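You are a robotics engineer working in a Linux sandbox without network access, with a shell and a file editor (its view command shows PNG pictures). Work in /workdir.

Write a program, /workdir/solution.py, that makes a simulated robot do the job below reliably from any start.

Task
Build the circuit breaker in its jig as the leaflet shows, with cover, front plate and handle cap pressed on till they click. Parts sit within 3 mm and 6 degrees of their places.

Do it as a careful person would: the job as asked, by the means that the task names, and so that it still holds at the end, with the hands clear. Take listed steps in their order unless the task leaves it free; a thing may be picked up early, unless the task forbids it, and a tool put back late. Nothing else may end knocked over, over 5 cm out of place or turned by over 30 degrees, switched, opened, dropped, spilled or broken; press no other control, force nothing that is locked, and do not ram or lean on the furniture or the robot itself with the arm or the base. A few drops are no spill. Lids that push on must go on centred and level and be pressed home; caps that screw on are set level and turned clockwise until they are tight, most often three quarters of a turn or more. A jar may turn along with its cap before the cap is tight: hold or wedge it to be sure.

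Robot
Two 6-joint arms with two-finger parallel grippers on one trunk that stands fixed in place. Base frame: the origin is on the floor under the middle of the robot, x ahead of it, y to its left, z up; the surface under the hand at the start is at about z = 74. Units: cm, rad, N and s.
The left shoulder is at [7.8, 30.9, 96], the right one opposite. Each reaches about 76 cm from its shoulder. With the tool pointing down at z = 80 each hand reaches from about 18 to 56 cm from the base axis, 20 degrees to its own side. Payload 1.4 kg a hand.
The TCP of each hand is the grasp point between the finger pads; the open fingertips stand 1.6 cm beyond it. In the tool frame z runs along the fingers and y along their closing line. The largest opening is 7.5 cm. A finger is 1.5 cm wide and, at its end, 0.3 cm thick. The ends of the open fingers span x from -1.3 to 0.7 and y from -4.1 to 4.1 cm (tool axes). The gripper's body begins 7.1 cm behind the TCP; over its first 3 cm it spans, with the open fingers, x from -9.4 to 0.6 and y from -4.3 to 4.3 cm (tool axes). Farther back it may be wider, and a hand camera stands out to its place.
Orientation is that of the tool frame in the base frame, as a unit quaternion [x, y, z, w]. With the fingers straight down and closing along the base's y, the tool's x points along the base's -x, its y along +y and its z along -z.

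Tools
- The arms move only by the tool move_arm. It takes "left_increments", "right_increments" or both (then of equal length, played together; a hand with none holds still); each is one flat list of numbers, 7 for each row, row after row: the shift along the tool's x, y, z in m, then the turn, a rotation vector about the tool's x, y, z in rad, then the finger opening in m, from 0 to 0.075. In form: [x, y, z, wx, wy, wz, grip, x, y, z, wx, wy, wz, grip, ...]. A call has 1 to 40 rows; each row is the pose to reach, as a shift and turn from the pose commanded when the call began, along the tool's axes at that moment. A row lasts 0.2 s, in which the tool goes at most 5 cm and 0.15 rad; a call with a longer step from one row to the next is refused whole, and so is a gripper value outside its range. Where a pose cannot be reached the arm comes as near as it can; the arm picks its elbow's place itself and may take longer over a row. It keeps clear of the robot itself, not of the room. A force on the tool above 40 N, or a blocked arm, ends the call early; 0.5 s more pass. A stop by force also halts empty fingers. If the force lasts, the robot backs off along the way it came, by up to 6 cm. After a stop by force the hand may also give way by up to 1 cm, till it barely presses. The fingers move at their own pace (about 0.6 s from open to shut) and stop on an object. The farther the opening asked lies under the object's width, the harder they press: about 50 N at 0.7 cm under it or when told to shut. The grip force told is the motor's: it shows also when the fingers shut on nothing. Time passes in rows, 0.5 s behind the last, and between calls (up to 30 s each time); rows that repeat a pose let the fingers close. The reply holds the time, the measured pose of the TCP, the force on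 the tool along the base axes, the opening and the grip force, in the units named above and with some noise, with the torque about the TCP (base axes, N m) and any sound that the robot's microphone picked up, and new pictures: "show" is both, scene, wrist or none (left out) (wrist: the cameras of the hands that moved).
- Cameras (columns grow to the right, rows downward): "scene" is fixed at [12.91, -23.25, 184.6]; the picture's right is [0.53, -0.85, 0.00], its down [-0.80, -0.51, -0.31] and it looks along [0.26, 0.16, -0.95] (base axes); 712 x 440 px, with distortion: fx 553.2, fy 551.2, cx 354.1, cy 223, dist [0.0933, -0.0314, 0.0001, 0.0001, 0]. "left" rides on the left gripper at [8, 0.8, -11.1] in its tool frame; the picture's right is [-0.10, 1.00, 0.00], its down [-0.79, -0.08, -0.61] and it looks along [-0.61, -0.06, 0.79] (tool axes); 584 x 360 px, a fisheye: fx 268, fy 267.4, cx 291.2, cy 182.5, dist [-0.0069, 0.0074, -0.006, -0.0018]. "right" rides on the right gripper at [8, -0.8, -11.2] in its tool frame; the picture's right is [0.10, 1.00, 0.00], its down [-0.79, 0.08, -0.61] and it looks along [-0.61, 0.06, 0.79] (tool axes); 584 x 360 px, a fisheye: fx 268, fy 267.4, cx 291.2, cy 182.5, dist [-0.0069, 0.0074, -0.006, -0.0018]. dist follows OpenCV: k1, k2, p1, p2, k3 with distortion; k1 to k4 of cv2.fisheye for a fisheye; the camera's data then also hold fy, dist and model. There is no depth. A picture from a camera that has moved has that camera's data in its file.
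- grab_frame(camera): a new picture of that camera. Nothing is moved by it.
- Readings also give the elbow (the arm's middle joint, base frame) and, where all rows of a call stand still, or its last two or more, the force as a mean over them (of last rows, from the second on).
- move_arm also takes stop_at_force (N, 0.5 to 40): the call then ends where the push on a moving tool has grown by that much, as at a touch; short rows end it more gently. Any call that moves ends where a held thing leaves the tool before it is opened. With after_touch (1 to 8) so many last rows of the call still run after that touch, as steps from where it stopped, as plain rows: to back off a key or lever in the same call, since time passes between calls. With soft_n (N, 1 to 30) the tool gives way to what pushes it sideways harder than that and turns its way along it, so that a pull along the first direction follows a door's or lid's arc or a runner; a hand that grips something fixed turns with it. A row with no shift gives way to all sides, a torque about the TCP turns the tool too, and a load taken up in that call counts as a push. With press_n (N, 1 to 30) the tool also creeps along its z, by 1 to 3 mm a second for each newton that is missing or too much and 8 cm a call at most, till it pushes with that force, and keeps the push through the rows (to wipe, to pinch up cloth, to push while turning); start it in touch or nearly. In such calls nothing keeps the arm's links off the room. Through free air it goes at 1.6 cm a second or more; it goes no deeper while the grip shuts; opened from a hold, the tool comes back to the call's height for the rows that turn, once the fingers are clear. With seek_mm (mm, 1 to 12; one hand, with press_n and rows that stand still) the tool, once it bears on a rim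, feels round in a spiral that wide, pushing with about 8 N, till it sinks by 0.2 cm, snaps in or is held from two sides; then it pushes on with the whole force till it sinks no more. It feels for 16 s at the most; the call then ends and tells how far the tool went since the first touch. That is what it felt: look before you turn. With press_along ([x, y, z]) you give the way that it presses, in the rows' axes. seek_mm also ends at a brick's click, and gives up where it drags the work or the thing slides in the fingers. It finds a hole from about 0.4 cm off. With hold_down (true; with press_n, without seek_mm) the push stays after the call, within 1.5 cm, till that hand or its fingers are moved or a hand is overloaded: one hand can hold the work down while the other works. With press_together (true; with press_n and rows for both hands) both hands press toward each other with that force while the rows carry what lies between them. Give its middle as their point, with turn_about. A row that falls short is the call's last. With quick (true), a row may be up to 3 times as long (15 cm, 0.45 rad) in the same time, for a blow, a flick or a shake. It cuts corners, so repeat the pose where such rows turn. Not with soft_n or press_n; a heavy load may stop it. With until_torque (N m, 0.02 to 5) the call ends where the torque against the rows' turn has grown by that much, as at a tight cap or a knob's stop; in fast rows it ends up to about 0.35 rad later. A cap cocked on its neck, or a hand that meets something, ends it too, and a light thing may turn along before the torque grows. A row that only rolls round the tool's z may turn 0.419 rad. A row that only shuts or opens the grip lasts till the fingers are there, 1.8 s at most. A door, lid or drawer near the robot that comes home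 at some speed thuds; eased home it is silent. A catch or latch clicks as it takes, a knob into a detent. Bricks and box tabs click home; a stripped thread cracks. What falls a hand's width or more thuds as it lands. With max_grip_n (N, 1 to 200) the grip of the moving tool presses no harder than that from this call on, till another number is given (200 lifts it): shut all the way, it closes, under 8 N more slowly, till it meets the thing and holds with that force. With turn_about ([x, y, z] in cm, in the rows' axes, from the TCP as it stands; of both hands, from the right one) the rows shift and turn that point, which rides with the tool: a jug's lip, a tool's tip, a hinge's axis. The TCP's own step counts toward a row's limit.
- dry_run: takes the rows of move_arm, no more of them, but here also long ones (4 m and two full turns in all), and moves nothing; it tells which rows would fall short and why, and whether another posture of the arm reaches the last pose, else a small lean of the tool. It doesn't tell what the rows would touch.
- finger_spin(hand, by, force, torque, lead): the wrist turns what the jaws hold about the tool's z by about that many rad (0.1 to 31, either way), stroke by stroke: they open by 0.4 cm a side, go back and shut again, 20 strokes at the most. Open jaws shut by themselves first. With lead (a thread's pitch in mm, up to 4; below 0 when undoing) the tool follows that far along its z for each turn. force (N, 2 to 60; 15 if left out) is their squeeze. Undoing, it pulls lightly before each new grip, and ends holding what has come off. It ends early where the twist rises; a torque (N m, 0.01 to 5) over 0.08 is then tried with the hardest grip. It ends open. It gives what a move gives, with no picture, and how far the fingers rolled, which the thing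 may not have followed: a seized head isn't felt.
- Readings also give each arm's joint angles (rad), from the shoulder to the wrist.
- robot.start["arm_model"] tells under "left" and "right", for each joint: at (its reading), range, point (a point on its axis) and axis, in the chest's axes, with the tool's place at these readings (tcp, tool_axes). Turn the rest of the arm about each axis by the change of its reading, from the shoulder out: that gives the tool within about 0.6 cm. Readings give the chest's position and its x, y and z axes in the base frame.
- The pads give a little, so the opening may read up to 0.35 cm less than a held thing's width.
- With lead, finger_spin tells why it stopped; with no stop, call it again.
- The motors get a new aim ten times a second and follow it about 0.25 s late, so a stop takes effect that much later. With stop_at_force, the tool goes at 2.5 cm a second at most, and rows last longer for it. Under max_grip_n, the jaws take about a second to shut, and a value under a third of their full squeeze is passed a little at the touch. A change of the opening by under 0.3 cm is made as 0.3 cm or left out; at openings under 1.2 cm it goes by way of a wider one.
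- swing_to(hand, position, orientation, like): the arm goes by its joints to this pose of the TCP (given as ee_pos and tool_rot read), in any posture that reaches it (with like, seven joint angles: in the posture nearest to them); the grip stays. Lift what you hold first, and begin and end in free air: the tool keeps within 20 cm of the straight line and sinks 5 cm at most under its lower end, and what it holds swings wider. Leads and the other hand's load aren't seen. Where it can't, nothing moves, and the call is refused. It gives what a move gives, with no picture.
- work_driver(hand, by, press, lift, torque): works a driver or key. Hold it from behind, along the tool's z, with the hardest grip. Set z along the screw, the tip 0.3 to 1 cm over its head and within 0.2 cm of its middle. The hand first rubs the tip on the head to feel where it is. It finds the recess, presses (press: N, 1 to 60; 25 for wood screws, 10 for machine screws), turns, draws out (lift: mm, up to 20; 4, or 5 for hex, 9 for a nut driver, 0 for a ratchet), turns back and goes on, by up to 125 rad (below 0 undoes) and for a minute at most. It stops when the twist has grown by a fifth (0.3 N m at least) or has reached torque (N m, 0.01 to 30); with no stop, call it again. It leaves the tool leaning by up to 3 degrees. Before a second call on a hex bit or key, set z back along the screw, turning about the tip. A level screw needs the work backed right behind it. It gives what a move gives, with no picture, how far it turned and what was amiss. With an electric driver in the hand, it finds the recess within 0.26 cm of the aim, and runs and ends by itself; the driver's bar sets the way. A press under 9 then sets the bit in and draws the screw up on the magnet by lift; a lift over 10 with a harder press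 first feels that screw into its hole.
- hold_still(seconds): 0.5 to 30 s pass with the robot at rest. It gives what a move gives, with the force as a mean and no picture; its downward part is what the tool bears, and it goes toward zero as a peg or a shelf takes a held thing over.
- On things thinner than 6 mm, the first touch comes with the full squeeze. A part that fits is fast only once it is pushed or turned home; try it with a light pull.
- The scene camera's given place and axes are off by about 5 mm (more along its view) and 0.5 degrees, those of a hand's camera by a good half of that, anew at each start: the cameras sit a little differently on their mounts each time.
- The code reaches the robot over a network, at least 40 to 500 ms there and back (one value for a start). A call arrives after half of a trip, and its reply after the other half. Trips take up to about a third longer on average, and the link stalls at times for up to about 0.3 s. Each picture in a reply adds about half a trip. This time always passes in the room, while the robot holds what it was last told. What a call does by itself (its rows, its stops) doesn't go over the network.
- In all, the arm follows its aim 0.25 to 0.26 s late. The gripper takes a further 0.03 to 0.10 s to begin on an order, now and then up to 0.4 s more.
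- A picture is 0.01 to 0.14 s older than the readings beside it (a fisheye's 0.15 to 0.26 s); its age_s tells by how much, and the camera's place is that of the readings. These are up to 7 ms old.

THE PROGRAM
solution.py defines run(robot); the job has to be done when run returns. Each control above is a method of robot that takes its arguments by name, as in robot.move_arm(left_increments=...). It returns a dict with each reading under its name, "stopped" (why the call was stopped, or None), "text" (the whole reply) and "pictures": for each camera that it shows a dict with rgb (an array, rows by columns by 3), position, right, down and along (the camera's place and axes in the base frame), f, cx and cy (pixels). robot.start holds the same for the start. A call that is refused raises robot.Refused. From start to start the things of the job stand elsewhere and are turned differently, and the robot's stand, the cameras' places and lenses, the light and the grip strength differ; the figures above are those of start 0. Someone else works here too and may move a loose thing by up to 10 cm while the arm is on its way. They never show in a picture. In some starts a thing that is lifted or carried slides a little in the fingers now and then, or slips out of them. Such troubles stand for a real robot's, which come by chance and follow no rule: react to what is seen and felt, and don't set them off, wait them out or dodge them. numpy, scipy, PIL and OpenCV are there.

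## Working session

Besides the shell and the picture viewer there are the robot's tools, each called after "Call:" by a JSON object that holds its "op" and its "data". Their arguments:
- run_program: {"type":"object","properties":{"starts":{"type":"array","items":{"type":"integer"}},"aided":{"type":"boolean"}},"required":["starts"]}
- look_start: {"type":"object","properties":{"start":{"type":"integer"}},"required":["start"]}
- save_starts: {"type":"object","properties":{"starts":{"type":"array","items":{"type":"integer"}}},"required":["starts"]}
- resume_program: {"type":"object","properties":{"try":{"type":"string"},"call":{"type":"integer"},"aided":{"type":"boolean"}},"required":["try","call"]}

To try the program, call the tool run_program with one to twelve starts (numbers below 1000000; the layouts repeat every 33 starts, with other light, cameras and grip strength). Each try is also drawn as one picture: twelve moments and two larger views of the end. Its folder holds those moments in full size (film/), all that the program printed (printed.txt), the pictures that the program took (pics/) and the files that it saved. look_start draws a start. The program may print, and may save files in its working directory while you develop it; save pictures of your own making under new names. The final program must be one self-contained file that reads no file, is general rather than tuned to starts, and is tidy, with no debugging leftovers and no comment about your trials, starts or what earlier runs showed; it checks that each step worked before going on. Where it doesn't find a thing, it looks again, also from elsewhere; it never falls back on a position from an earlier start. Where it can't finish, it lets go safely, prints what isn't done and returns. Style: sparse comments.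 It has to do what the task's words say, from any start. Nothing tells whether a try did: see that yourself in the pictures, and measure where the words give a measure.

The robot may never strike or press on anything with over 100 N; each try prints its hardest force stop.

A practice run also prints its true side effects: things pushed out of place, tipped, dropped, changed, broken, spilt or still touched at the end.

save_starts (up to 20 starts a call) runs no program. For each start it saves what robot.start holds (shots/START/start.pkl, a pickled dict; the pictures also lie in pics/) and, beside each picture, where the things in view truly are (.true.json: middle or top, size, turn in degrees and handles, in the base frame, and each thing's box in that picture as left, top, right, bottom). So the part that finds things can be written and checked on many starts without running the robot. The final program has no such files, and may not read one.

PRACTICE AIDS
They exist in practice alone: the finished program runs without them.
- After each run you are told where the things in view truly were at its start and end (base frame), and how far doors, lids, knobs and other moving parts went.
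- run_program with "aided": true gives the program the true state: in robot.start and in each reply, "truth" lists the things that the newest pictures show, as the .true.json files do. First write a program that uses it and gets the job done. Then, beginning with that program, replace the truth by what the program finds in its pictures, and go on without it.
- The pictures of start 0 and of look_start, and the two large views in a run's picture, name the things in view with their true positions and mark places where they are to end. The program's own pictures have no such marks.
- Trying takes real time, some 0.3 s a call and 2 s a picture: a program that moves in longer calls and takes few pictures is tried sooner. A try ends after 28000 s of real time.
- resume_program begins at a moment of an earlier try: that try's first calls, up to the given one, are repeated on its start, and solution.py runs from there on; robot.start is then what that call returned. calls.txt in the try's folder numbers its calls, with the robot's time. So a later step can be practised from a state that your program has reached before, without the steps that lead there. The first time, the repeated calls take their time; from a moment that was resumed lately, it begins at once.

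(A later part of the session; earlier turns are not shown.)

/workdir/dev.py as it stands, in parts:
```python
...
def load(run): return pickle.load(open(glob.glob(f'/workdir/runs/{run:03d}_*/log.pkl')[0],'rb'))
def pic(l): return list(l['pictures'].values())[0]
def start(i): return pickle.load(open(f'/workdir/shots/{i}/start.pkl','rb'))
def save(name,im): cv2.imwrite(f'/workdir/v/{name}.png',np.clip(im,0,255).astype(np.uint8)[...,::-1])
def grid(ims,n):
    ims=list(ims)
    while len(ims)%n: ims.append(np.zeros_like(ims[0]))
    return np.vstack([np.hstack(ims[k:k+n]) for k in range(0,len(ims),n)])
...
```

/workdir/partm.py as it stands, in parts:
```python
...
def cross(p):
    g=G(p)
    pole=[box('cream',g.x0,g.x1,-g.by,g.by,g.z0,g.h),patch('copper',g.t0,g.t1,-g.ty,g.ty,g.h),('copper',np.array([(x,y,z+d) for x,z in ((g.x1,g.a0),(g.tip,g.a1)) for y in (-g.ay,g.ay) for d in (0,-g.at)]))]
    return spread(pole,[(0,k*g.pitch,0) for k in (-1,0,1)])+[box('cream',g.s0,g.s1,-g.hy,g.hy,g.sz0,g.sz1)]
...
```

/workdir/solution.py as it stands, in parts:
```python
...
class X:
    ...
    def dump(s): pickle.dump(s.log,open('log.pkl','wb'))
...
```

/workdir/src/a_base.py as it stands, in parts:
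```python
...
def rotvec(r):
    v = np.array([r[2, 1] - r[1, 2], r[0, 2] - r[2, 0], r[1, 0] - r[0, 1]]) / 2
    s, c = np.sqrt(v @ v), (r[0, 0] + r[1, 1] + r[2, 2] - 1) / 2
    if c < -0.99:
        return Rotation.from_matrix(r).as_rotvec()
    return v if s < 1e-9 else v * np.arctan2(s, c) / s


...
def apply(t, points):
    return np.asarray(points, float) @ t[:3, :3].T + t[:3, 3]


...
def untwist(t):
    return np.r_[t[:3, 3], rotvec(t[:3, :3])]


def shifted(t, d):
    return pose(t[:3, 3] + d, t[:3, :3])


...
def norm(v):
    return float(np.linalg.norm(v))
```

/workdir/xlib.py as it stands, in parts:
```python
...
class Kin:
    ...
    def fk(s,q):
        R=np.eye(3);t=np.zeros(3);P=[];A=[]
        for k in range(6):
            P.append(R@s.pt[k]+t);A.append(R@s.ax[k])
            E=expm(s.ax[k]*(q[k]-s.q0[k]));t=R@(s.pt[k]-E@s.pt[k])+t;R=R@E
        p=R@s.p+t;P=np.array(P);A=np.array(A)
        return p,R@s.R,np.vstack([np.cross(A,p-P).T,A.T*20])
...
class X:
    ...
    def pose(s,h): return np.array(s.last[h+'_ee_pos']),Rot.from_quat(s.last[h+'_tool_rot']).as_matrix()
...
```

View /workdir/v/a.png

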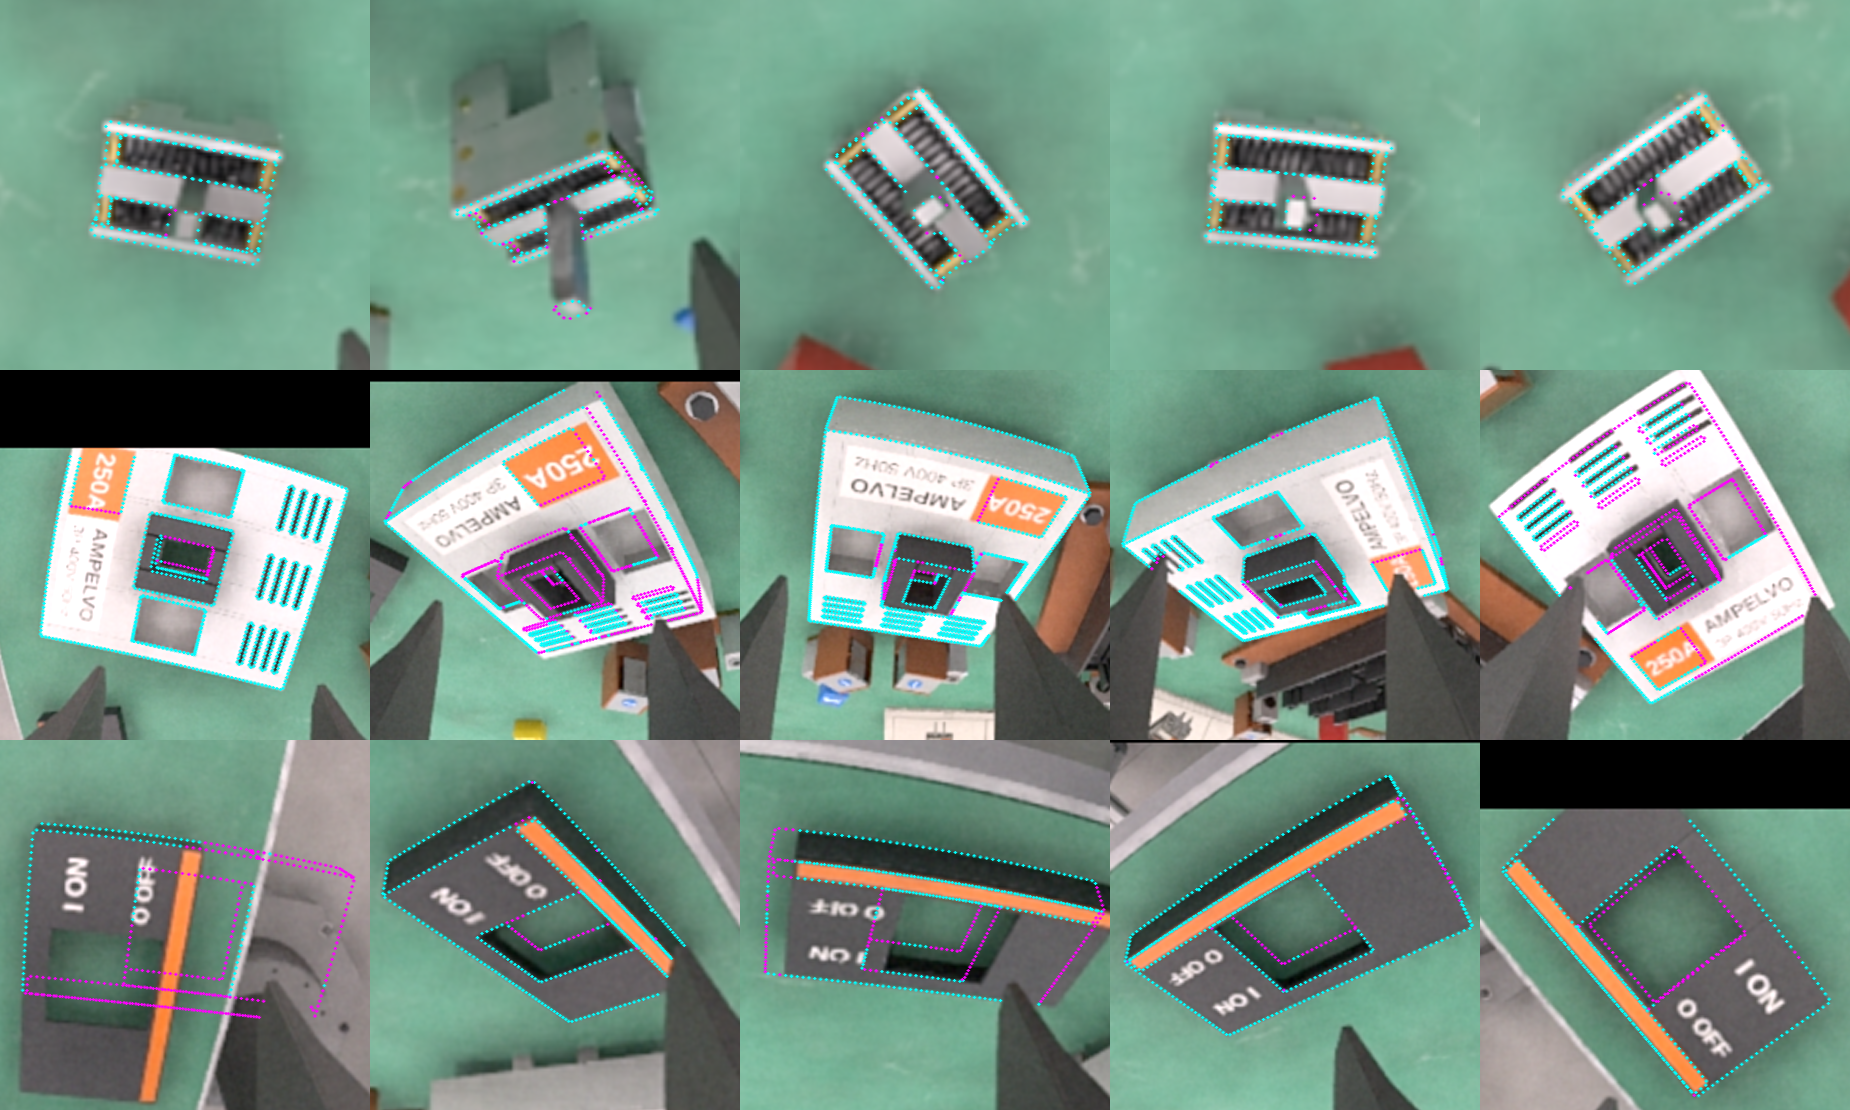

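```bash
cd /workdir && time python3 fkfit.py 2>&1 | tail -24; python3 - <<'E'
from dev import *
st=start(37)
print(json.dumps(st['arm_model']['right']))
print(open(glob.glob('shots/37/pics/*scene*.true.json')[0]).read()[:1500])
E
```

```text
  sag [0. 0. 0. 0. 0. 0.] base [0. 0. 0.] [0. 0. 0.]
off+mount
right rms [0.128 0.151 0.083] [0.254 0.186 0.178] 
  off [-0.77  0.94 -1.5   2.08 -0.59 -2.04] mount [ 0.122 -0.002  0.385] [-0.11  0.37  0.02] scale 0.002 
  sag [0. 0. 0. 0. 0. 0.] base [0. 0. 0.] [0. 0. 0.]
left rms [0.151 0.207 0.138] [0.263 0.262 0.153] 
  off [ 2.11 -3.17  5.66 -6.15  2.15 -1.84] mount [ 0.115  0.034 -0.527] [-0.45  0.02 -0.12] scale -0.0159 
  sag [0. 0. 0. 0. 0. 0.] base [0. 0. 0.] [0. 0. 0.]
off+mount+sag
right rms [0.086 0.131 0.077] [0.323 0.162 0.178] 
  off [-0.77  1.84  0.5   2.29 -0.58 -2.04] mount [ 0.129 -0.073  0.427] [-0.17  0.36  0.02] scale 0.0014 
  sag [ 0.   -0.08 -0.54  1.39 -0.95 -0.01] base [0. 0. 0.] [0. 0. 0.]
left rms [0.14  0.192 0.098] [0.281 0.249 0.163] 
  off [ 2.11 -6.86  9.37 -6.15  2.15 -1.84] mount [ 0.109 -0.105 -0.362] [-0.54  0.02 -0.13] scale -0.0173 
  sag [-0.    0.34 -0.83  1.59  1.08  0.  ] base [0. 0. 0.] [0. 0. 0.]
off+mount+sag+base
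right rms [0.051 0.064 0.046] [0.184 0.131 0.14 ] 
  off [-0.52 -1.56  1.17  1.48 -0.94 -1.46] mount [ 0.113 -0.082  0.46 ] [-0.22  0.22  0.01] scale 0.002 
  sag [-0.    0.05 -0.04  0.8   0.41 -0.01] base [-0.78  -0.037  0.311] [ 0.45  0.01 -0.41]
  joint res [0.136 0.187 0.303 0.268 0.184 0.134]
left rms [0.093 0.078 0.052] [0.172 0.109 0.131] 
  off [ 1.38 -1.13  2.31 -4.42  1.78 -2.87] mount [ 0.06  -0.118 -0.464] [-0.41 -0.2  -0.17] scale -0.0037 
  sag [-0.    0.07 -0.38  1.   -0.05 -0.  ] base [ 1.241 -0.474 -0.35 ] [-0.29  0.01 -0.56]
  joint res [0.165 0.388 0.7   0.452 0.163 0.101]
{"at": [0.76061, 0.27297, 0.0, 1.56678, 1.29416, 1.56242, 0.75451], "range": [[-2.58309, 3.01942], [-1.53589, 2.05949], [0.0, 0.0], [0.03491, 3.05433], [-1.53589, 1.53589], [0.03491, 3.10669], [-2.05949, 2.05949]], "point": [[6.0, -30.0, -4.09], [7.45, -28.62, 0.0], [7.45, -28.62, 0.0], [12.6, -23.71, 25.42], [30.87, -6.33, 24.7], [33.77, -3.57, 17.33], [30.91, -6.25, 13.77]], "axis": [[0.0, 0.0, 1.0], [-0.6894, 0.7244, 0.0], [0.0, 0.0, 0.0], [-0.6894, 0.7244, 0.0], [-0.6894, 0.7244, 0.0], [-0.7244, -0.6894, -0.0077], [-0.0002, 0.0114, -0.9999]], "slides": [false, false, false, false, false, false, false], "tcp": [26.51, -6.13, 0.67], "tool_axes": [[-1.0, -0.0061, 0.0001], [-0.0061, 0.9999, 0.0114], [-0.0002, 0.0114, -0.9999]]}
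{"time_s": 0.0, "things": [{"name": "fixed contact", "centre": [32.7, 38.0, 75.7], "size": [2.0, 5.5, 3.4], "yaw": 149.0, "tilt": 0, "foot_top_z": [74.0, 77.4], "box": [257, 138, 268, 154]}, {"name": "splitter pack", "centre": [58.4, 6.3, 76.0], "size": [3.0, 2.6, 4.0], "yaw": 155.0, "tilt": 0, "foot_top_z": [74.0, 78.0], "box": [391, 179, 404, 194]}, {"name": "trip unit", "centre": [59.2, -4.9, 76.2], "size": [3.0, 4.9, 4.4], "yaw": -78.0, "tilt": 0, "foot_top_z": [74.0, 78.4], "box": [412, 204, 435, 227]}, {"name": "fixed contact", "centre": [59.3, 14.7, 75.7], "size": [2.0, 5.5, 3.4], "yaw": 8.0, "tilt": 0, "foot_top_z": [74.0, 77.4], "box": [375, 152, 392, 175]}, {"name": "splitter pack", "centre": [45.6, 38.3, 76.0], "size": [3.0, 2.6, 4.0], "yaw": 177.0, "tilt": 0, "foot_top_z": [74.0, 78.0]}, {"name": "trip unit", "centre": [49.9, -28.2, 76.2], "size": [3.0, 4.9, 4.4], "yaw": 28.0, "tilt": 0, "foot_top_z": [74.0, 78.4], "box": [432, 297, 458, 320]}, {"name": "fixed contact", "centre": [57.0, 39.4, 75.7], "size": [2.0, 5.5, 3.4], "yaw": -152.0, "tilt": 0, "foot_top_z": [74.0, 77.4], "box": [324, 102, 344, 115]}, {"name": "splitter pack", "centre": [45.9, 5.8, 76.0], "size": [3.0, 2.6, 4.0], "yaw": 0.0, "tilt": 0, "foot_top_z": [74.0, 78.0], "box": [352, 199, 366, 217]}, {"name": "trip unit", "centre": [50.1, -21.0, 76.2], "size": [3.0, 4.9, 4.4], "yaw": 156.0, "tilt": 0, "foot_top_z": [74.0, 78.4], "box": [422, 273, 438, 296]}, {"name": "contact crossbar", "centre": [33
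real	0m8.006s
user	0m8.011s
sys	0m0.152s
```

```bash
cd /workdir && cat > fk2.py <<'E'
from ba import *
from xlib import Kin
from scipy.optimize import least_squares
P,obs=pickle.load(open('/workdir/jigfit.pkl','rb'))
st=start(37)
for h in ('right','left'):
    O=[o for o in obs if o['h']==h];K=Kin(st,h)
    for o in O:
        rel=inv(o['T'])@o['view'].told;mount=inv(o['tool'])@o['view'].told
        a=pose((45,-5,74))@rel@inv(mount);b=o['tool']
        p,R,_=K.fk(o['q'])
        print(h,o['q'].round(2),b[:3,3].round(1),'dp',(a[:3,3]-b[:3,3]).round(2),'dr',np.degrees(rotvec(a[:3,:3]@b[:3,:3].T)).round(1),'fk-read',(p-b[:3,3]).round(2),np.degrees(rotvec(R@b[:3,:3].T)).round(2))
    print(untwist(mount))
E
python3 fk2.py
```

```text
right [0.52 0.65 1.55 0.94 1.57 1.86] [40.6 -5.2 83.4] dp [ 0.09 -0.62 -0.28] dr [-0.7  1.3  1.6] fk-read [0.03 0.   0.01] [ 0.03 -0.1  -0.  ]
right [0.38 0.65 1.54 0.91 1.33 1.76] [42.9 -6.3 85.4] dp [ 0.1  -0.46 -0.32] dr [-0.4  1.   1.4] fk-read [ 0.01 -0.04 -0.  ] [-0.01  0.03 -0.05]
right [0.61 0.94 0.74 1.5  1.69 1.96] [45.1 -0.  90.6] dp [ 0.32 -0.77 -0.28] dr [-0.7  1.5  1.3] fk-read [0.   0.01 0.05] [ 0.06 -0.05 -0.09]
right [0.54 0.78 1.36 1.03 1.58 1.29] [40.6 -4.7 82.4] dp [ 0.28 -0.53 -0.31] dr [-0.6  1.5  1.5] fk-read [ 0.02 -0.04 -0.  ] [-0.03 -0.02  0.11]
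right [0.61 0.93 1.   1.09 1.93 1.32] [48.1 -3.1 84.4] dp [ 0.45 -0.77 -0.32] dr [-1.1  2.2  1.3] fk-read [-0.  0. -0.] [-0.01 -0.01  0.12]
right [0.42 0.95 0.99 1.3  1.35 1.15] [43.5 -5.1 85.6] dp [ 0.4  -0.29 -0.21] dr [0.1 0.9 1.4] fk-read [-0.04  0.03  0.04] [ 0.01  0.17 -0.01]
right [0.62 0.82 1.01 1.3  1.69 1.36] [41.8 -1.5 89.2] dp [ 0.34 -0.63 -0.38] dr [-0.9  1.8  1.5] fk-read [-0.01  0.    0.02] [ 0.04 -0.03 -0.01]
right [0.67 1.03 0.78 1.21 2.17 1.38] [50.3 -2.2 86. ] dp [ 0.44 -0.84 -0.32] dr [-1.4  2.4  1.3] fk-read [ 0.03 -0.01  0.04] [-0.   -0.05 -0.13]
right [0.59 0.87 1.22 1.06 1.59 0.73] [40.2 -3.9 82.1] dp [ 0.34 -0.41 -0.34] dr [-0.3  1.6  1.6] fk-read [ 0.06 -0.01  0.02] [ 0.08 -0.    0.01]
right [0.59 0.8  1.29 0.77 1.8  0.69] [47.1 -3.7 83.3] dp [ 0.28 -0.44 -0.45] dr [-1.1  1.9  1.8] fk-read [-0.02 -0.01  0.  ] [-0.03  0.02  0.06]
right [0.61 0.68 1.24 1.12 1.68 0.72] [40.6 -4.4 89.6] dp [ 0.36 -0.59 -0.42] dr [-0.7  1.7  1.6] fk-read [-0.06  0.   -0.02] [-0.04  0.01  0.04]
right [0.63 0.68 1.47 0.52 1.97 0.68] [48.8 -3.5 85.4] dp [ 0.45 -0.61 -0.52] dr [-1.6  1.9  1.7] fk-read [-0.01  0.02 -0.03] [0.04 0.03 0.05]
right [0.65 0.85 1.18 1.09 1.58 0.09] [39.9 -4.2 83.7] dp [ 0.4  -0.42 -0.25] dr [-0.2  1.6  1.3] fk-read [-0.07  0.03 -0.04] [-0.06  0.1   0.03]
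right [ 0.55  0.74  1.44  0.61  1.56 -0.02] [46.5 -5.2 82.4] dp [ 0.15 -0.23 -0.42] dr [-0.5  1.6  2. ] fk-read [0.04 0.04 0.02] [ 0.04 -0.04 -0.03]
right [0.58 0.62 1.32 1.06 1.56 0.  ] [40.6 -7.3 89.7] dp [ 0.25 -0.41 -0.38] dr [0.  1.8 1.6] fk-read [ 0.   -0.01 -0.01] [-0.1   0.04  0.05]
right [ 0.51  0.57  1.68  0.28  1.55 -0.05] [48.7 -5.8 85.2] dp [ 0.17 -0.18 -0.53] dr [-0.9  1.5  2.1] fk-read [ 0.07 -0.02  0.03] [ 0.07 -0.02 -0.07]
right [ 0.7   0.78  1.31  1.03  1.57 -0.56] [39.6 -4.9 83.8] dp [ 0.16 -0.4  -0.32] dr [-0.1  1.8  1.3] fk-read [-0.01 -0.01  0.01] [0.   0.05 0.07]
right [ 0.48  0.78  1.33  0.77  1.32 -0.76] [47.7 -6.6 83.1] dp [-0.08 -0.07 -0.3 ] dr [-0.5  1.5  1.7] fk-read [ 0.01 -0.05 -0.04] [ 0.02  0.01 -0.07]
right [ 0.53  0.65  1.3   1.09  1.45 -0.74] [42.9 -9.5 89. ] dp [ 0.04 -0.23 -0.28] dr [-0.3  1.9  1.5] fk-read [-0.   -0.02 -0.08] [0.01 0.15 0.04]
right [ 0.37  0.66  1.44  0.6   1.12 -0.79] [50.6 -7.8 86.7] dp [-0.08  0.05 -0.23] dr [-0.3  1.2  1.7] fk-read [-0.01  0.05  0.05] [-0.03 -0.03  0.13]
right [ 0.74  0.72  1.46  0.96  1.55 -1.13] [38.9 -4.9 82.8] dp [ 0.   -0.44 -0.34] dr [-0.4  1.8  1.2] fk-read [ 0.02 -0.   -0.03] [-0.03 -0.06 -0.03]
right [ 0.45  0.91  1.07  1.11  1.22 -1.42] [48.7 -7.3 83.3] dp [-0.22 -0.09 -0.21] dr [-0.2  1.5  1.6] fk-read [ 0.01 -0.01  0.01] [-0.06  0.04 -0.15]
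right [ 0.81  0.92  1.06  1.28  1.78 -1.07] [40.8 -3.8 85.2] dp [ 0.09 -0.44 -0.47] dr [-0.7  2.1  1.1] fk-read [-0.02  0.06 -0.05] [0.07 0.01 0.08]
right [ 0.52  0.74  1.13  1.26  1.46 -1.35] [45.7 -9.9 89.8] dp [-0.19 -0.17 -0.34] dr [-0.2  1.9  1.6] fk-read [ 0.04  0.05 -0.01] [ 0.14 -0.01  0.07]
right [ 0.32  1.08  0.7   1.34  0.96 -1.56] [52.4 -8.2 85.7] dp [-0.16  0.07  0.01] dr [0.1 0.9 1.4] fk-read [-0.01 -0.05  0.02] [-0.16  0.06 -0.01]
right [ 0.73  0.63  1.63  0.91  1.55 -1.75] [38.9 -5.8 82.4] dp [-0.22 -0.66 -0.47] dr [-0.4  1.8  1.2] fk-read [-0.02 -0.01  0.01] [-0.05 -0.01  0.06]
right [ 0.83  0.62  1.57  0.92  1.83 -1.67] [40.4 -4.8 85.8] dp [-0.08 -0.71 -0.65] dr [-1.4  2.1  1.2] fk-read [ 0.01 -0.02  0.  ] [-0.09 -0.04 -0.07]
right [ 0.52  0.81  0.95  1.4   1.46 -1.97] [48.4 -8.4 91. ] dp [-0.27 -0.28 -0.37] dr [-0.1  1.7  1.6] fk-read [-0.01  0.05 -0.03] [-0.06  0.01  0.11]
[  7.983  -0.792 -11.135  -0.534  -0.483   1.414]
left [ 0.9   0.85  1.13  1.16  1.57 -1.75] [39.  -4.4 85.1] dp [-0.31 -1.51  1.2 ] dr [-1.7 -3.7 -3.4] fk-read [-0.  0.  0.] [0.01 0.03 0.01]
left [ 0.96  0.87  1.12  1.11  1.82 -1.7 ] [40.5 -5.  86. ] dp [-0.63 -1.59  1.3 ] dr [-1.2 -3.2 -3.2] fk-read [ 0.02 -0.06  0.05] [-0.15  0.01 -0.01]
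left [ 0.9   1.02  0.85  1.27  1.58 -1.14] [39.1 -5.  84.4] dp [-0.47 -1.4   0.96] dr [-2.1 -3.8 -3.8] fk-read [ 0.05 -0.    0.01] [-0.03  0.05  0.11]
left [ 0.64  1.04  0.8   1.04  1.31 -0.75] [47.6 -2.8 84.2] dp [-0.35 -0.67  1.01] dr [-0.8 -5.1 -3.3] fk-read [ 0.05 -0.01  0.02] [-0.1  -0.04  0.03]
left [ 0.7   1.    0.65  1.38  1.46 -0.72] [43.9 -0.3 89.9] dp [ 0.02 -0.66  0.8 ] dr [-1.3 -4.3 -3.2] fk-read [ 0.02 -0.05 -0.03] [ 0.04  0.05 -0.08]
left [ 0.54  0.9   1.    0.83  1.12 -0.78] [50.4 -1.9 86.9] dp [-0.4  -0.46  1.16] dr [-0.4 -5.7 -2.7] fk-read [-0.07 -0.04 -0.06] [-0.08  0.09 -0.07]
left [ 0.68  0.91  0.98  0.83  1.54 -0.05] [47.5 -4.1 86.5] dp [-0.69 -0.52  1.24] dr [-0.8 -4.9 -2.8] fk-read [-0.04 -0.02 -0.07] [ 0.1   0.04 -0.02]
left [0.75 0.95 0.75 1.3  1.57 0.02] [40.7 -2.4 89.6] dp [-0.59 -0.74  0.83] dr [-1.6 -4.6 -3.3] fk-read [-0.03 -0.03  0.04] [-0.06 -0.05  0.05]
left [ 0.66  0.76  1.32  0.48  1.54 -0.06] [48.6 -3.4 86.2] dp [-0.99 -0.62  1.41] dr [-0.  -5.1 -2.5] fk-read [ 0.02 -0.01  0.02] [-0.05 -0.01 -0.04]
left [0.74 1.03 0.74 1.04 1.81 0.66] [47.1 -5.6 86.3] dp [-1.04 -0.87  1.1 ] dr [-0.4 -4.5 -2.9] fk-read [-0.02  0.01  0.01] [-0.08  0.   -0.1 ]
left [0.77 0.93 0.99 0.77 1.96 0.65] [48.7 -5.7 86. ] dp [-1.18 -0.95  1.31] dr [-0.  -4.3 -2.4] fk-read [ 0.05 -0.03  0.04] [-0.09 -0.06  0.02]
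left [0.72 1.06 0.74 1.32 1.59 1.29] [40.6 -5.7 85.2] dp [-0.96 -1.21  0.74] dr [-0.8 -4.6 -3.7] fk-read [ 0.02  0.03 -0.01] [-0.03  0.06 -0.04]
left [0.7  0.94 1.02 1.2  1.57 1.88] [40.7 -4.9 83.6] dp [-0.95 -1.44  0.88] dr [-0.5 -4.8 -3.8] fk-read [ 0.05  0.03 -0.02] [ 0.02 -0.01 -0.02]
left [0.57 0.91 1.07 1.12 1.31 1.79] [43.2 -3.8 85.7] dp [-0.92 -1.04  0.9 ] dr [-0.4 -5.7 -3.4] fk-read [-0.03  0.01 -0.  ] [ 0.04 -0.06 -0.01]
[  7.966   0.791 -10.998  -0.497  -0.549   1.599]
```

```bash
cd /workdir && python3 - <<'E'
from dev import *
ims=[start(i)['pictures']['scene']['rgb'] for i in (0,2,5,13,17,24)]
ims=[cv2.resize(i,(712,440)) for i in ims]
save('a',grid(ims,3))
ims=[start(i)['pictures'][h]['rgb'] for i in (0,13,24) for h in ('left','right')]
save('b',grid(ims,2))
E
```

```text
(no output)
```

View /workdir/v/a.png

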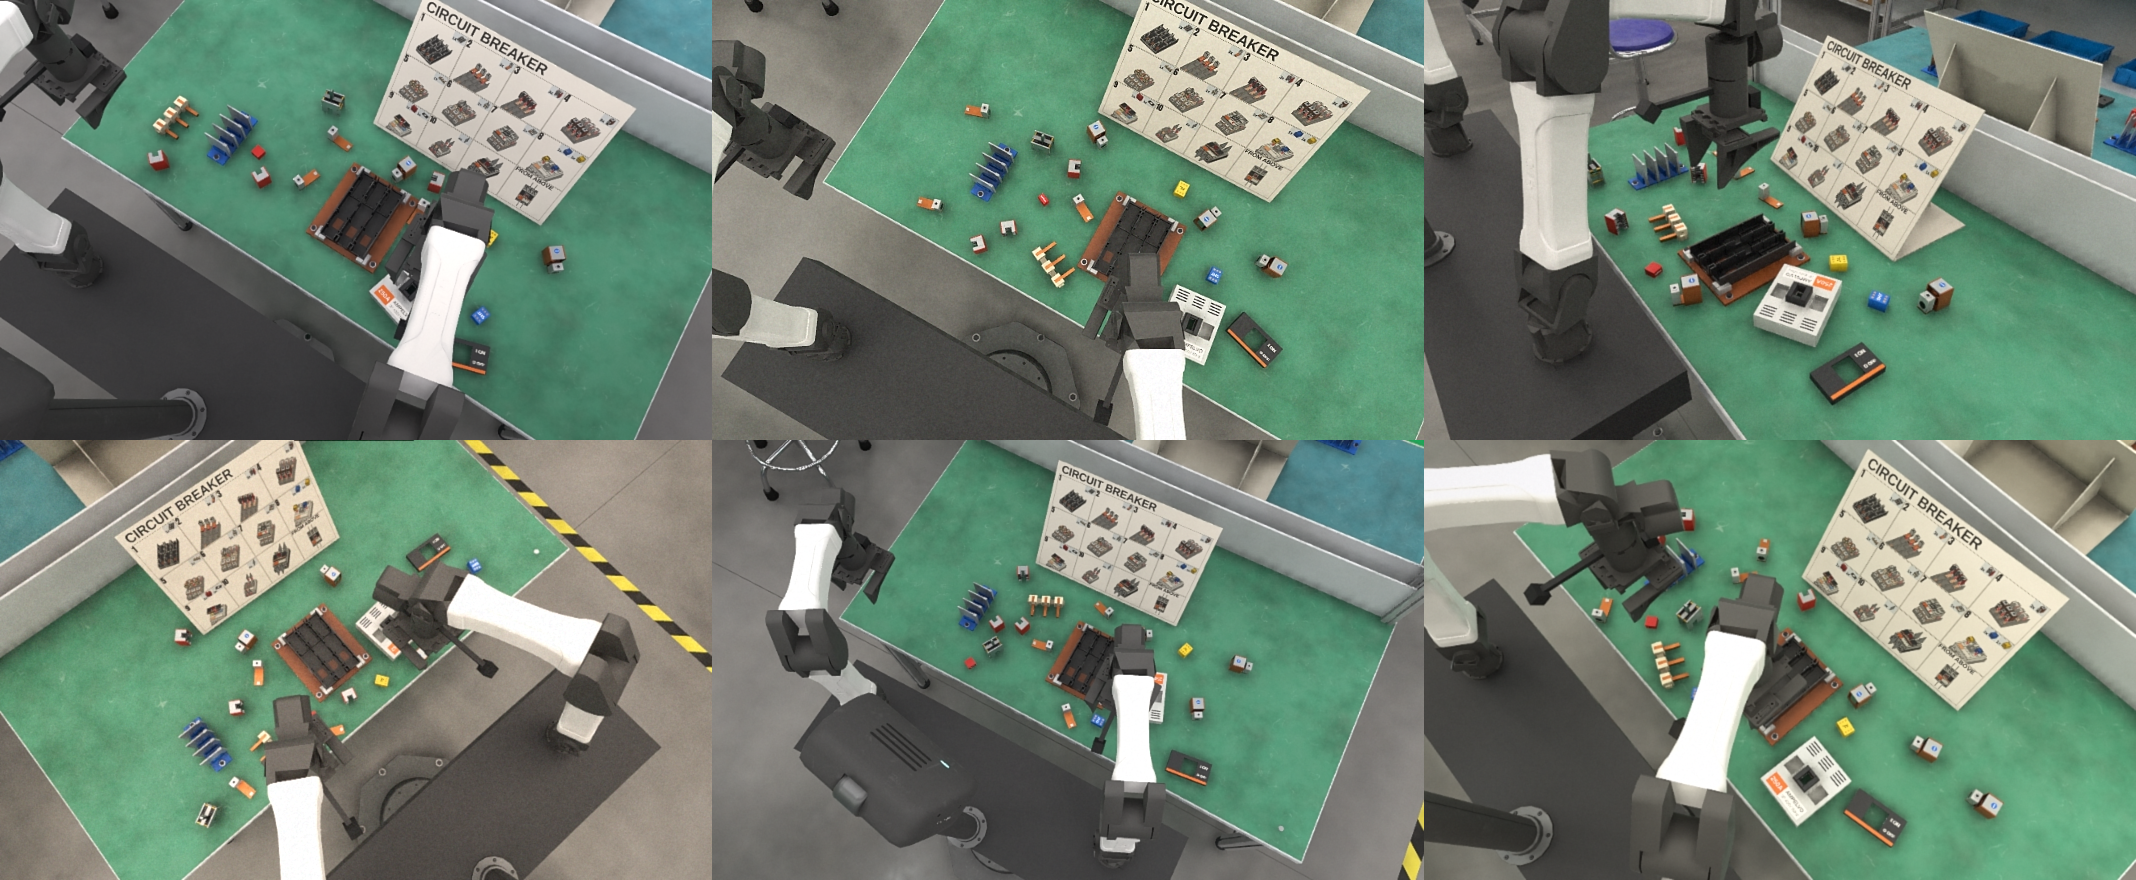

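View /workdir/v/b.png

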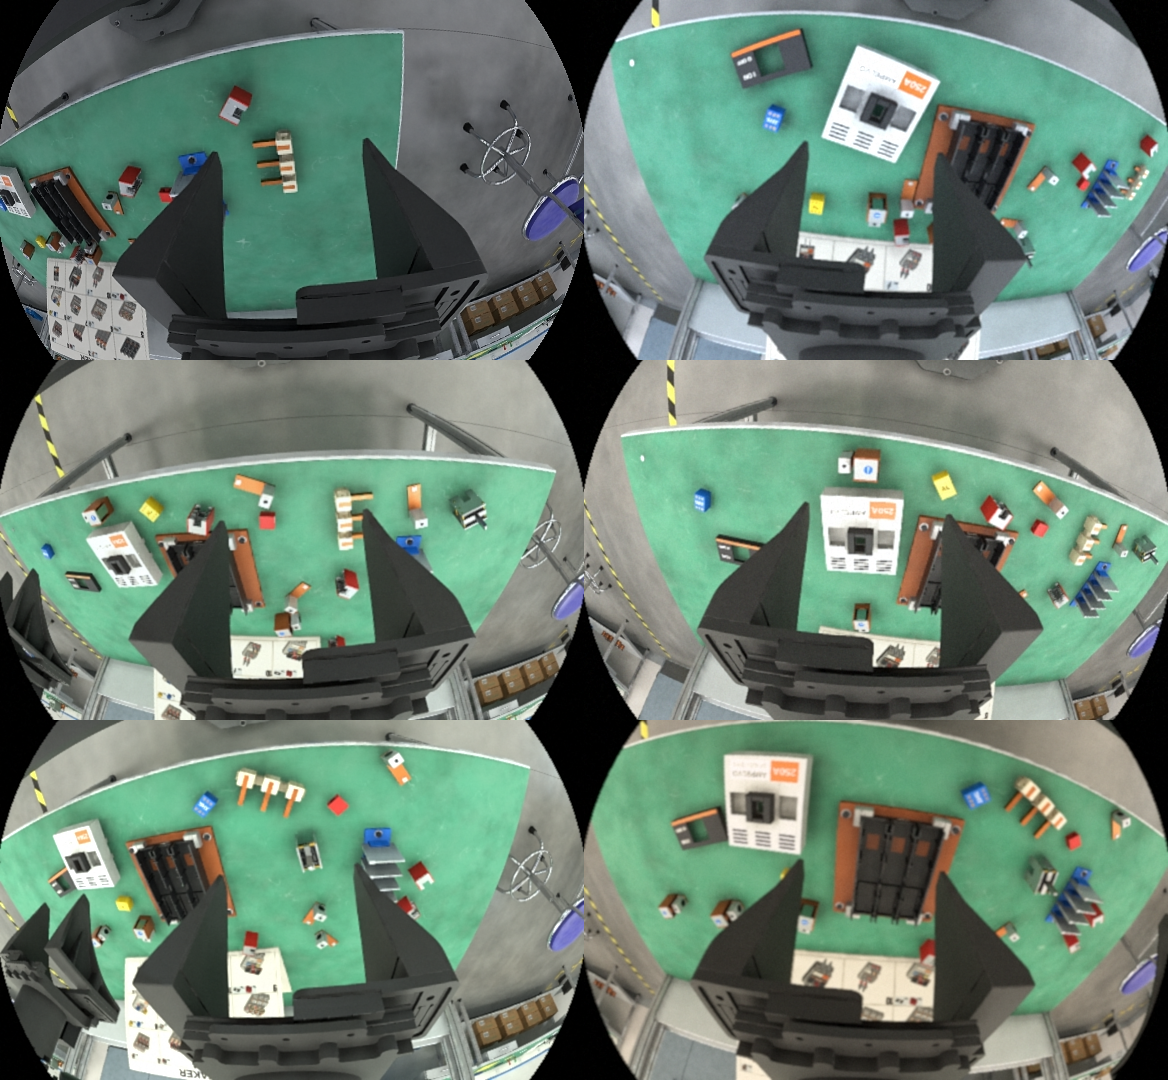

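```bash
cd /workdir && mkdir -p old && cp solution.py old/explore8.py && cat > src/e_chain.py <<'E'


# ---------------------------------------------------------------- arm kinematics

class Chain:
    """Closed-form kinematics of one arm; all methods take stacks of poses or of joint angles."""

    def __init__(self, start, side):
        model = start['arm_model'][side]
        joints = [0, 1, 3, 4, 5, 6]
        point = np.array(model['point'])[joints] + start['chest position']
        axis = np.array(model['axis'])[joints]
        tool = pose(np.array(model['tcp']) + start['chest position'],
                    Rotation.from_matrix(np.array(model['tool_axes']).T).as_matrix())
        wrist = point[5] + axis[5] * ((point[4] - point[5]) @ axis[5])
        self.base = np.r_[point[0, :2], point[1, 2]]
        self.shoulder = norm(point[1] - self.base)
        self.links = np.linalg.norm(np.diff(np.vstack([point[1:4], wrist]), axis=0), axis=1)
        self.wrist = apply(inv(tool), wrist)
        self.zero, self.limits = np.zeros(6), np.array(model['range'])[joints]
        self.zero = np.array(model['at'])[joints] - self.inverse(tool)[0]

    def inverse(self, t):
        """Joint angles, and the least room left to a joint's end (below 0: out of reach)."""
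        x, z = t[..., :3, 0], t[..., :3, 2]
        w = t[..., :3, 3] + t[..., :3, :3] @ self.wrist - self.base
        swing = np.arctan2(w[..., 1], w[..., 0])
        out = np.stack([np.cos(swing), np.sin(swing), 0 * swing], -1)
        side = np.cross(EZ, out)
        dip = np.arctan2(-z[..., 2], (z * out).sum(-1))
        hinge = -np.sin(dip)[..., None] * out - np.cos(dip)[..., None] * EZ
        a, b, c = self.links
        r = np.hypot(w[..., 0], w[..., 1]) - self.shoulder - c * np.cos(dip)
        h = w[..., 2] + c * np.sin(dip)
        fold = (r * r + h * h - a * a - b * b) / (2 * a * b)
        elbow = np.arccos(np.clip(fold, -1, 1))
        lift = -np.arctan2(h, r) - np.arctan2(b * np.sin(elbow), a + b * np.cos(elbow))
        q = np.stack([swing, lift, elbow, dip - lift - elbow, -np.arcsin(np.clip((z * side).sum(-1), -1, 1)),
                      np.arctan2((np.cross(hinge, x) * z).sum(-1), (hinge * x).sum(-1))], -1) + self.zero
        room = np.minimum(q - self.limits[:, 0], self.limits[:, 1] - q).min(-1)
        return q, np.minimum(room, np.where(fold < 1, elbow - 0.35, 0.65 - fold))

    def joints(self, q):
        """Places of shoulder, elbow and the two wrist joints."""
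        g = q - self.zero
        out = np.stack([np.cos(g[..., 0]), np.sin(g[..., 0]), 0 * g[..., 0]], -1)[..., None, :]
        dip = np.cumsum(g[..., 1:4], -1)[..., None]
        steps = self.links[:, None] * (np.cos(dip) * out - np.sin(dip) * EZ)
        return self.base + np.cumsum(np.concatenate([self.shoulder * out, steps], -2), -2)

    def forward(self, q):
        g, places = q - self.zero, self.joints(q)
        side = np.stack([-np.sin(g[..., 0]), np.cos(g[..., 0]), 0 * g[..., 0]], -1)
        link = (places[..., 3, :] - places[..., 2, :]) / self.links[2]
        hinge = np.cross(side, link)
        z = link * np.cos(g[..., 4:5]) - side * np.sin(g[..., 4:5])
        x = hinge * np.cos(g[..., 5:]) + np.cross(z, hinge) * np.sin(g[..., 5:])
        t = np.zeros(q.shape[:-1] + (4, 4))
        t[..., :3, :3] = np.stack([x, np.cross(z, x), z], -1)
        t[..., :3, 3], t[..., 3, 3] = places[..., 3, :] - t[..., :3, :3] @ self.wrist, 1
        return t
E
python3 - <<'E'
from dev import *
for s in (37,0,13):
  st=start(s)
  for h in ('left','right'):
    c=Chain(st,h);print(c.base,c.shoulder,c.links,c.wrist,c.zero)
L=load(7);st=start(37);E=[]
for l in L:
    for h in ('left','right'):
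        c=Chain(st,h);t=pose(*l['pose'][h]);q,room=c.inverse(t)
        E.append(np.r_[q-l['q'][h],untwist(inv(t)@c.forward(q)),room])
E=np.array(E);print(E.mean(0)*1000,E.std(0)*1000,E[:,-1].min())
print({k:v for k,v in pic(L[0]).items() if k!='rgb'}); print({k:v for k,v in st.items() if k not in('pictures','arm_model')})
E
```

```text
[ 6.01 30.   96.  ] 1.9961212388028942 [26.402 25.225  7.398] [ -4.396  -0.002 -16.634] [ 0.474  1.571  0.24  -0.24   1.561  0.47 ]
[  6.01 -30.    96.  ] 2.001724256734678 [26.397 25.226  7.401] [ -4.398   0.003 -16.631] [-0.     1.571  0.24  -0.24   1.571 -0.   ]
[ 6.   30.01 96.  ] 1.9994499243541954 [26.404 25.226  7.403] [ -4.408   0.001 -16.625] [-0.965  1.571  0.24  -0.24   1.591 -0.954]
[  6.   -29.99  96.  ] 2.003521899056759 [26.402 25.226  7.399] [ -4.406  -0.003 -16.631] [ 0.     1.571  0.24  -0.24   1.571 -0.   ]
[ 6.02 30.   96.01] 1.9962464777677134 [26.403 25.225  7.396] [ -4.407  -0.004 -16.635] [ 1.085  1.571  0.24  -0.24   1.556  1.073]
[  6.02 -30.    96.01] 2.0017242567346782 [26.396 25.231  7.393] [ -4.401   0.003 -16.634] [ 0.     1.571  0.24  -0.24   1.571  0.   ]
[111.096  -1.009   1.283  -0.625  86.984 546.499  -0.     -0.     -0.     -0.     -0.     -0.    365.401] [ 666.431    1.358    2.008    1.57   395.223 1262.396    0.       0.       0.       0.       0.       0.     221.454] -0.2381819431683594
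{'position': array([38.07,  2.43, 94.56]), 'right': array([ 0.945,  0.328, -0.005]), 'down': array([ 0.262, -0.747,  0.611]), 'along': array([ 0.197, -0.578, -0.792]), 'f': 268.0, 'cx': 291.2, 'cy': 182.5, 'fy': 267.4, 'dist': array([-0.007,  0.007, -0.006, -0.002]), 'model': 'fisheye', 'age_s': 0.221}
{'stopped': None, 'text': 'time_s: 0.0\nleft_ee_pos: [31.83, 22.63, 96.53]\nleft_tool_rot: [0.001, 1.0, 0.0, -0.01]\nleft_wrist_force: [-0.2, 1.2, 0.1]\nleft_moment: [-0.01, -0.04, 0.01]\nleft_opening: 7.51\nleft_finger_force: 0.1\nleft_joint angles: [0.237, 0.169, 0.0, 1.703, 1.29, 1.566, 0.236]\nleft_elbow: [12.32, 28.51, 121.99]\nright_ee_pos: [26.51, -6.14, 96.67]\nright_tool_rot: [-0.003, 1.0, 0.006, 0.0]\nright_wrist_force: [0.1, 0.9, -0.6]\nright_moment: [0.0, 0.01, -0.03]\nright_opening: 7.51\nright_finger_force: 0.1\nright_joint angles: [0.761, 0.272, 0.0, 1.567, 1.293, 1.562, 0.754]\nright_elbow: [12.58, -23.71, 121.39]\nchest position: [0.01, -0.0, 96.0]\nchest axes: [[1.0, 0.0004, 0.0], [-0.0004, 1.0, 0.0], [0.0, 0.0, 1.0]]', 'time_s': 0.0, 'left_ee_pos': [31.83, 22.63, 96.53], 'left_tool_rot': [0.001, 1.0, 0.0, -0.01], 'left_wrist_force': [-0.2, 1.2, 0.1], 'left_moment': [-0.01, -0.04, 0.01], 'left_opening': 7.51, 'left_finger_force': 0.1, 'left_joint angles': [0.237, 0.169, 0.0, 1.703, 1.29, 1.566, 0.236], 'left_elbow': [12.32, 28.51, 121.99], 'right_ee_pos': [26.51, -6.14, 96.67], 'right_tool_rot': [-0.003, 1.0, 0.006, 0.0], 'right_wrist_force': [0.1, 0.9, -0.6], 'right_moment': [0.0, 0.01, -0.03], 'right_opening': 7.51, 'right_finger_force': 0.1, 'right_joint angles': [0.761, 0.272, 0.0, 1.567, 1.293, 1.562, 0.754], 'right_elbow': [12.58, -23.71, 121.39], 'chest position': [0.01, -0.0, 96.0], 'chest axes': [[1.0, 0.0004, 0.0], [-0.0004, 1.0, 0.0], [0.0, 0.0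, 1.0]]}
```

```bash
cd /workdir && cat > src/e_chain.py <<'E'


# ---------------------------------------------------------------- arm kinematics

class Chain:
    """Closed-form kinematics of one arm; the methods take stacks of poses or of joint angles."""

    def __init__(self, start, side):
        model = start['arm_model'][side]
        joints = [0, 1, 3, 4, 5, 6]
        point = np.array(model['point'])[joints] + start['chest position']
        axis = np.array(model['axis'])[joints]
        tool = pose(np.array(model['tcp']) + start['chest position'],
                    Rotation.from_matrix(np.array(model['tool_axes']).T).as_matrix())
        wrist = point[5] + axis[5] * ((point[4] - point[5]) @ axis[5])
        self.base = np.r_[point[0, :2], point[1, 2]]
        self.shoulder = norm(point[1] - self.base)
        self.links = np.linalg.norm(np.diff(np.vstack([point[1:4], wrist]), axis=0), axis=1)
        self.wrist = apply(inv(tool), wrist)
        self.limits = np.zeros((6, 2))
        q = self.inverse(tool)[0]
        sense = np.sign((self.axes(q) * axis).sum(1))[:, None]
        self.limits = q[:, None] + np.sort(sense * (np.array(model['range']) - np.array(model['at'])[:, None])[joints])

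    def inverse(self, t):
        """Joint angles, and the least room left to a joint's end (below 0: out of reach)."""
        x, z = t[..., :3, 0], t[..., :3, 2]
        w = t[..., :3, 3] + t[..., :3, :3] @ self.wrist - self.base
        swing = np.arctan2(w[..., 1], w[..., 0])
        out = np.stack([np.cos(swing), np.sin(swing), 0 * swing], -1)
        side = np.cross(EZ, out)
        dip = np.arctan2(-z[..., 2], (z * out).sum(-1))
        hinge = -np.sin(dip)[..., None] * out - np.cos(dip)[..., None] * EZ
        a, b, c = self.links
        r = np.hypot(w[..., 0], w[..., 1]) - self.shoulder - c * np.cos(dip)
        h = w[..., 2] + c * np.sin(dip)
        fold = (r * r + h * h - a * a - b * b) / (2 * a * b)
        elbow = np.arccos(np.clip(fold, -1, 1))
        lift = -np.arctan2(h, r) - np.arctan2(b * np.sin(elbow), a + b * np.cos(elbow))
        q = np.stack([swing, lift, elbow, dip - lift - elbow, -np.arcsin(np.clip((z * side).sum(-1), -1, 1)),
                      np.arctan2((np.cross(hinge, x) * z).sum(-1), (hinge * x).sum(-1))], -1)
        room = np.minimum(q - self.limits[:, 0], self.limits[:, 1] - q).min(-1)
        return q, np.minimum(room, np.where(fold < 1, elbow - 0.35, 0.65 - fold))

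    def joints(self, q):
        """Places of the shoulder, the elbow and the two wrist joints."""
        out = np.stack([np.cos(q[..., 0]), np.sin(q[..., 0]), 0 * q[..., 0]], -1)[..., None, :]
        dip = np.cumsum(q[..., 1:4], -1)[..., None]
        steps = self.links[:, None] * (np.cos(dip) * out - np.sin(dip) * EZ)
        return self.base + np.cumsum(np.concatenate([self.shoulder * out, steps], -2), -2)

    def axes(self, q):
        c, s, dip = np.cos(q[..., 0]), np.sin(q[..., 0]), q[..., 1:4].sum(-1)
        side = np.stack([-s, c, 0 * s], -1)
        link = np.stack([c * np.cos(dip), s * np.cos(dip), -np.sin(dip)], -1)
        z = link * np.cos(q[..., 4:5]) - side * np.sin(q[..., 4:5])
        return np.stack([0 * side + EZ, side, side, side, np.cross(side, link), z], -2)

    def forward(self, q):
        axes = self.axes(q)
        hinge, z = axes[..., 4, :], axes[..., 5, :]
        x = hinge * np.cos(q[..., 5:]) + np.cross(z, hinge) * np.sin(q[..., 5:])
        t = np.zeros(q.shape[:-1] + (4, 4))
        t[..., :3, :3] = np.stack([x, np.cross(z, x), z], -1)
        t[..., :3, 3], t[..., 3, 3] = self.joints(q)[..., 3, :] - t[..., :3, :3] @ self.wrist, 1
        return t
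E
cat > build.sh <<'E'
#!/bin/sh
# usage: build.sh [extra.py]
cat src/*.py $1 > solution.py
E
chmod +x build.sh
cat > x1.py <<'E'


import pickle
def run(robot):
    rng=np.random.default_rng(0);log=[];last=robot.start
    def read(h): return pose(last[h+'_ee_pos'],Rotation.from_quat(last[h+'_tool_rot']).as_matrix())
    ch={h:Chain(robot.start,h) for h in ('left','right')};cmd={h:read(h) for h in ch}
    def go(h,q,g=7.5,hold=2,tag='',n=None):
        nonlocal last
        q0=ch[h].inverse(cmd[h])[0];n=n or int(np.abs(q-q0).max()/.05)+1;rows=[]
        for k in list(range(1,n+1))+[n]*hold:
            d=untwist(inv(cmd[h])@ch[h].forward(q0+(q-q0)*k/n));rows+=[*(d[:3]/100),*d[3:],g/100]
        last=robot.move_arm(**{h+'_increments':[float(x) for x in rows]});cmd[h]=ch[h].forward(q)
        log.append(dict(h=h,q=q,read=read(h),tag=tag,r={k:v for k,v in last.items() if k!='pictures'}))
    def snap(h,tag):
        r=robot.grab_frame(camera=h);log.append(dict(h=h,tag=tag,pictures=r['pictures'],read=read(h),opening=last[h+'_opening']))
    down=pose(r=np.diag([-1.,1,-1]))
    for h,p in (('left',(35,50,88)),('right',(42,-15,90))):
        q0=ch[h].inverse(shifted(down,p))[0];go(h,q0,tag='to');q=q0.copy()
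        for k in range(45):
            q=np.clip(q+rng.normal(size=6)*[.002,.005,.012][k%3],q0-.04,q0+.04);go(h,q,tag='rand',hold=[0,2][k%2])
        go(h,q,tag='still')
        for a in (.03,-.02,.013,-.009,.006,-.004,.002,0): go(h,q0+a,tag='dither',hold=0)
    for h,p in (('left',(36,52,80)),('right',(42,-56,80))):
        go(h,ch[h].inverse(shifted(down,np.add(p,(0,0,10))))[0]);q0=ch[h].inverse(shifted(down,p))[0]
        for g in (7.5,6,4.5,3,2,1,0):
            go(h,q0,g,hold=4);snap(h,'finger')
    pickle.dump(log,open('log.pkl','wb'))
E
./build.sh x1.py; python3 - <<'E'
from dev import *
st=start(37)
for h in ('left','right'):
    c=Chain(st,h);print(c.limits.T, c.inverse(pose((36,52,80),np.diag([-1.,1,-1]))), c.inverse(pose((42,-56,80),np.diag([-1.,1,-1]))))
L=load(7);print(pic(L[0])['right'].tolist(),pic(L[0])['position'].tolist())
for t in json.load(open(glob.glob('shots/37/pics/*scene*.true.json')[0]))['things']: print(t['name'],t['centre'],t['yaw'])
E
```

```text
[[-3.019 -3.107 -0.205 -1.296 -1.536 -2.059]
 [ 2.583  0.489  2.814  1.776  1.536  2.06 ]] (array([ 0.569, -0.88 ,  1.391,  1.06 , -0.   ,  0.569]), np.float64(0.7155585011406758)) (array([-1.132, -0.086,  0.   ,  1.657, -0.   , -1.132]), np.float64(-4.892822321472306))
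[[-2.583 -3.107 -0.205 -1.296 -1.536 -2.059]
 [ 3.02   0.489  2.814  1.776  1.536  2.06 ]] (array([ 1.174, -0.092,  0.   ,  1.663, -0.   ,  1.174]), np.float64(-4.070089016561952)) (array([-0.572, -0.601,  0.879,  1.294, -0.   , -0.572]), np.float64(0.48262132804500624))
[0.9449, 0.3276, -0.0046] [38.07, 2.43, 94.56]
fixed contact [32.7, 38.0, 75.7] 149.0
splitter pack [58.4, 6.3, 76.0] 155.0
trip unit [59.2, -4.9, 76.2] -78.0
fixed contact [59.3, 14.7, 75.7] 8.0
splitter pack [45.6, 38.3, 76.0] 177.0
trip unit [49.9, -28.2, 76.2] 28.0
fixed contact [57.0, 39.4, 75.7] -152.0
splitter pack [45.9, 5.8, 76.0] 0.0
trip unit [50.1, -21.0, 76.2] 156.0
contact crossbar [33.7, 21.0, 75.3] -8.0
toggle mechanism [44.6, 13.6, 77.8] 72.0
alarm switch [53.7, -44.8, 75.1] 144.0
shunt release [57.9, -30.4, 75.1] 60.0
phase barrier [41.1, 29.0, 77.3] 0.0
phase barrier [43.7, 29.0, 77.3] 0.0
phase barrier [46.3, 29.0, 77.3] 0.0
```

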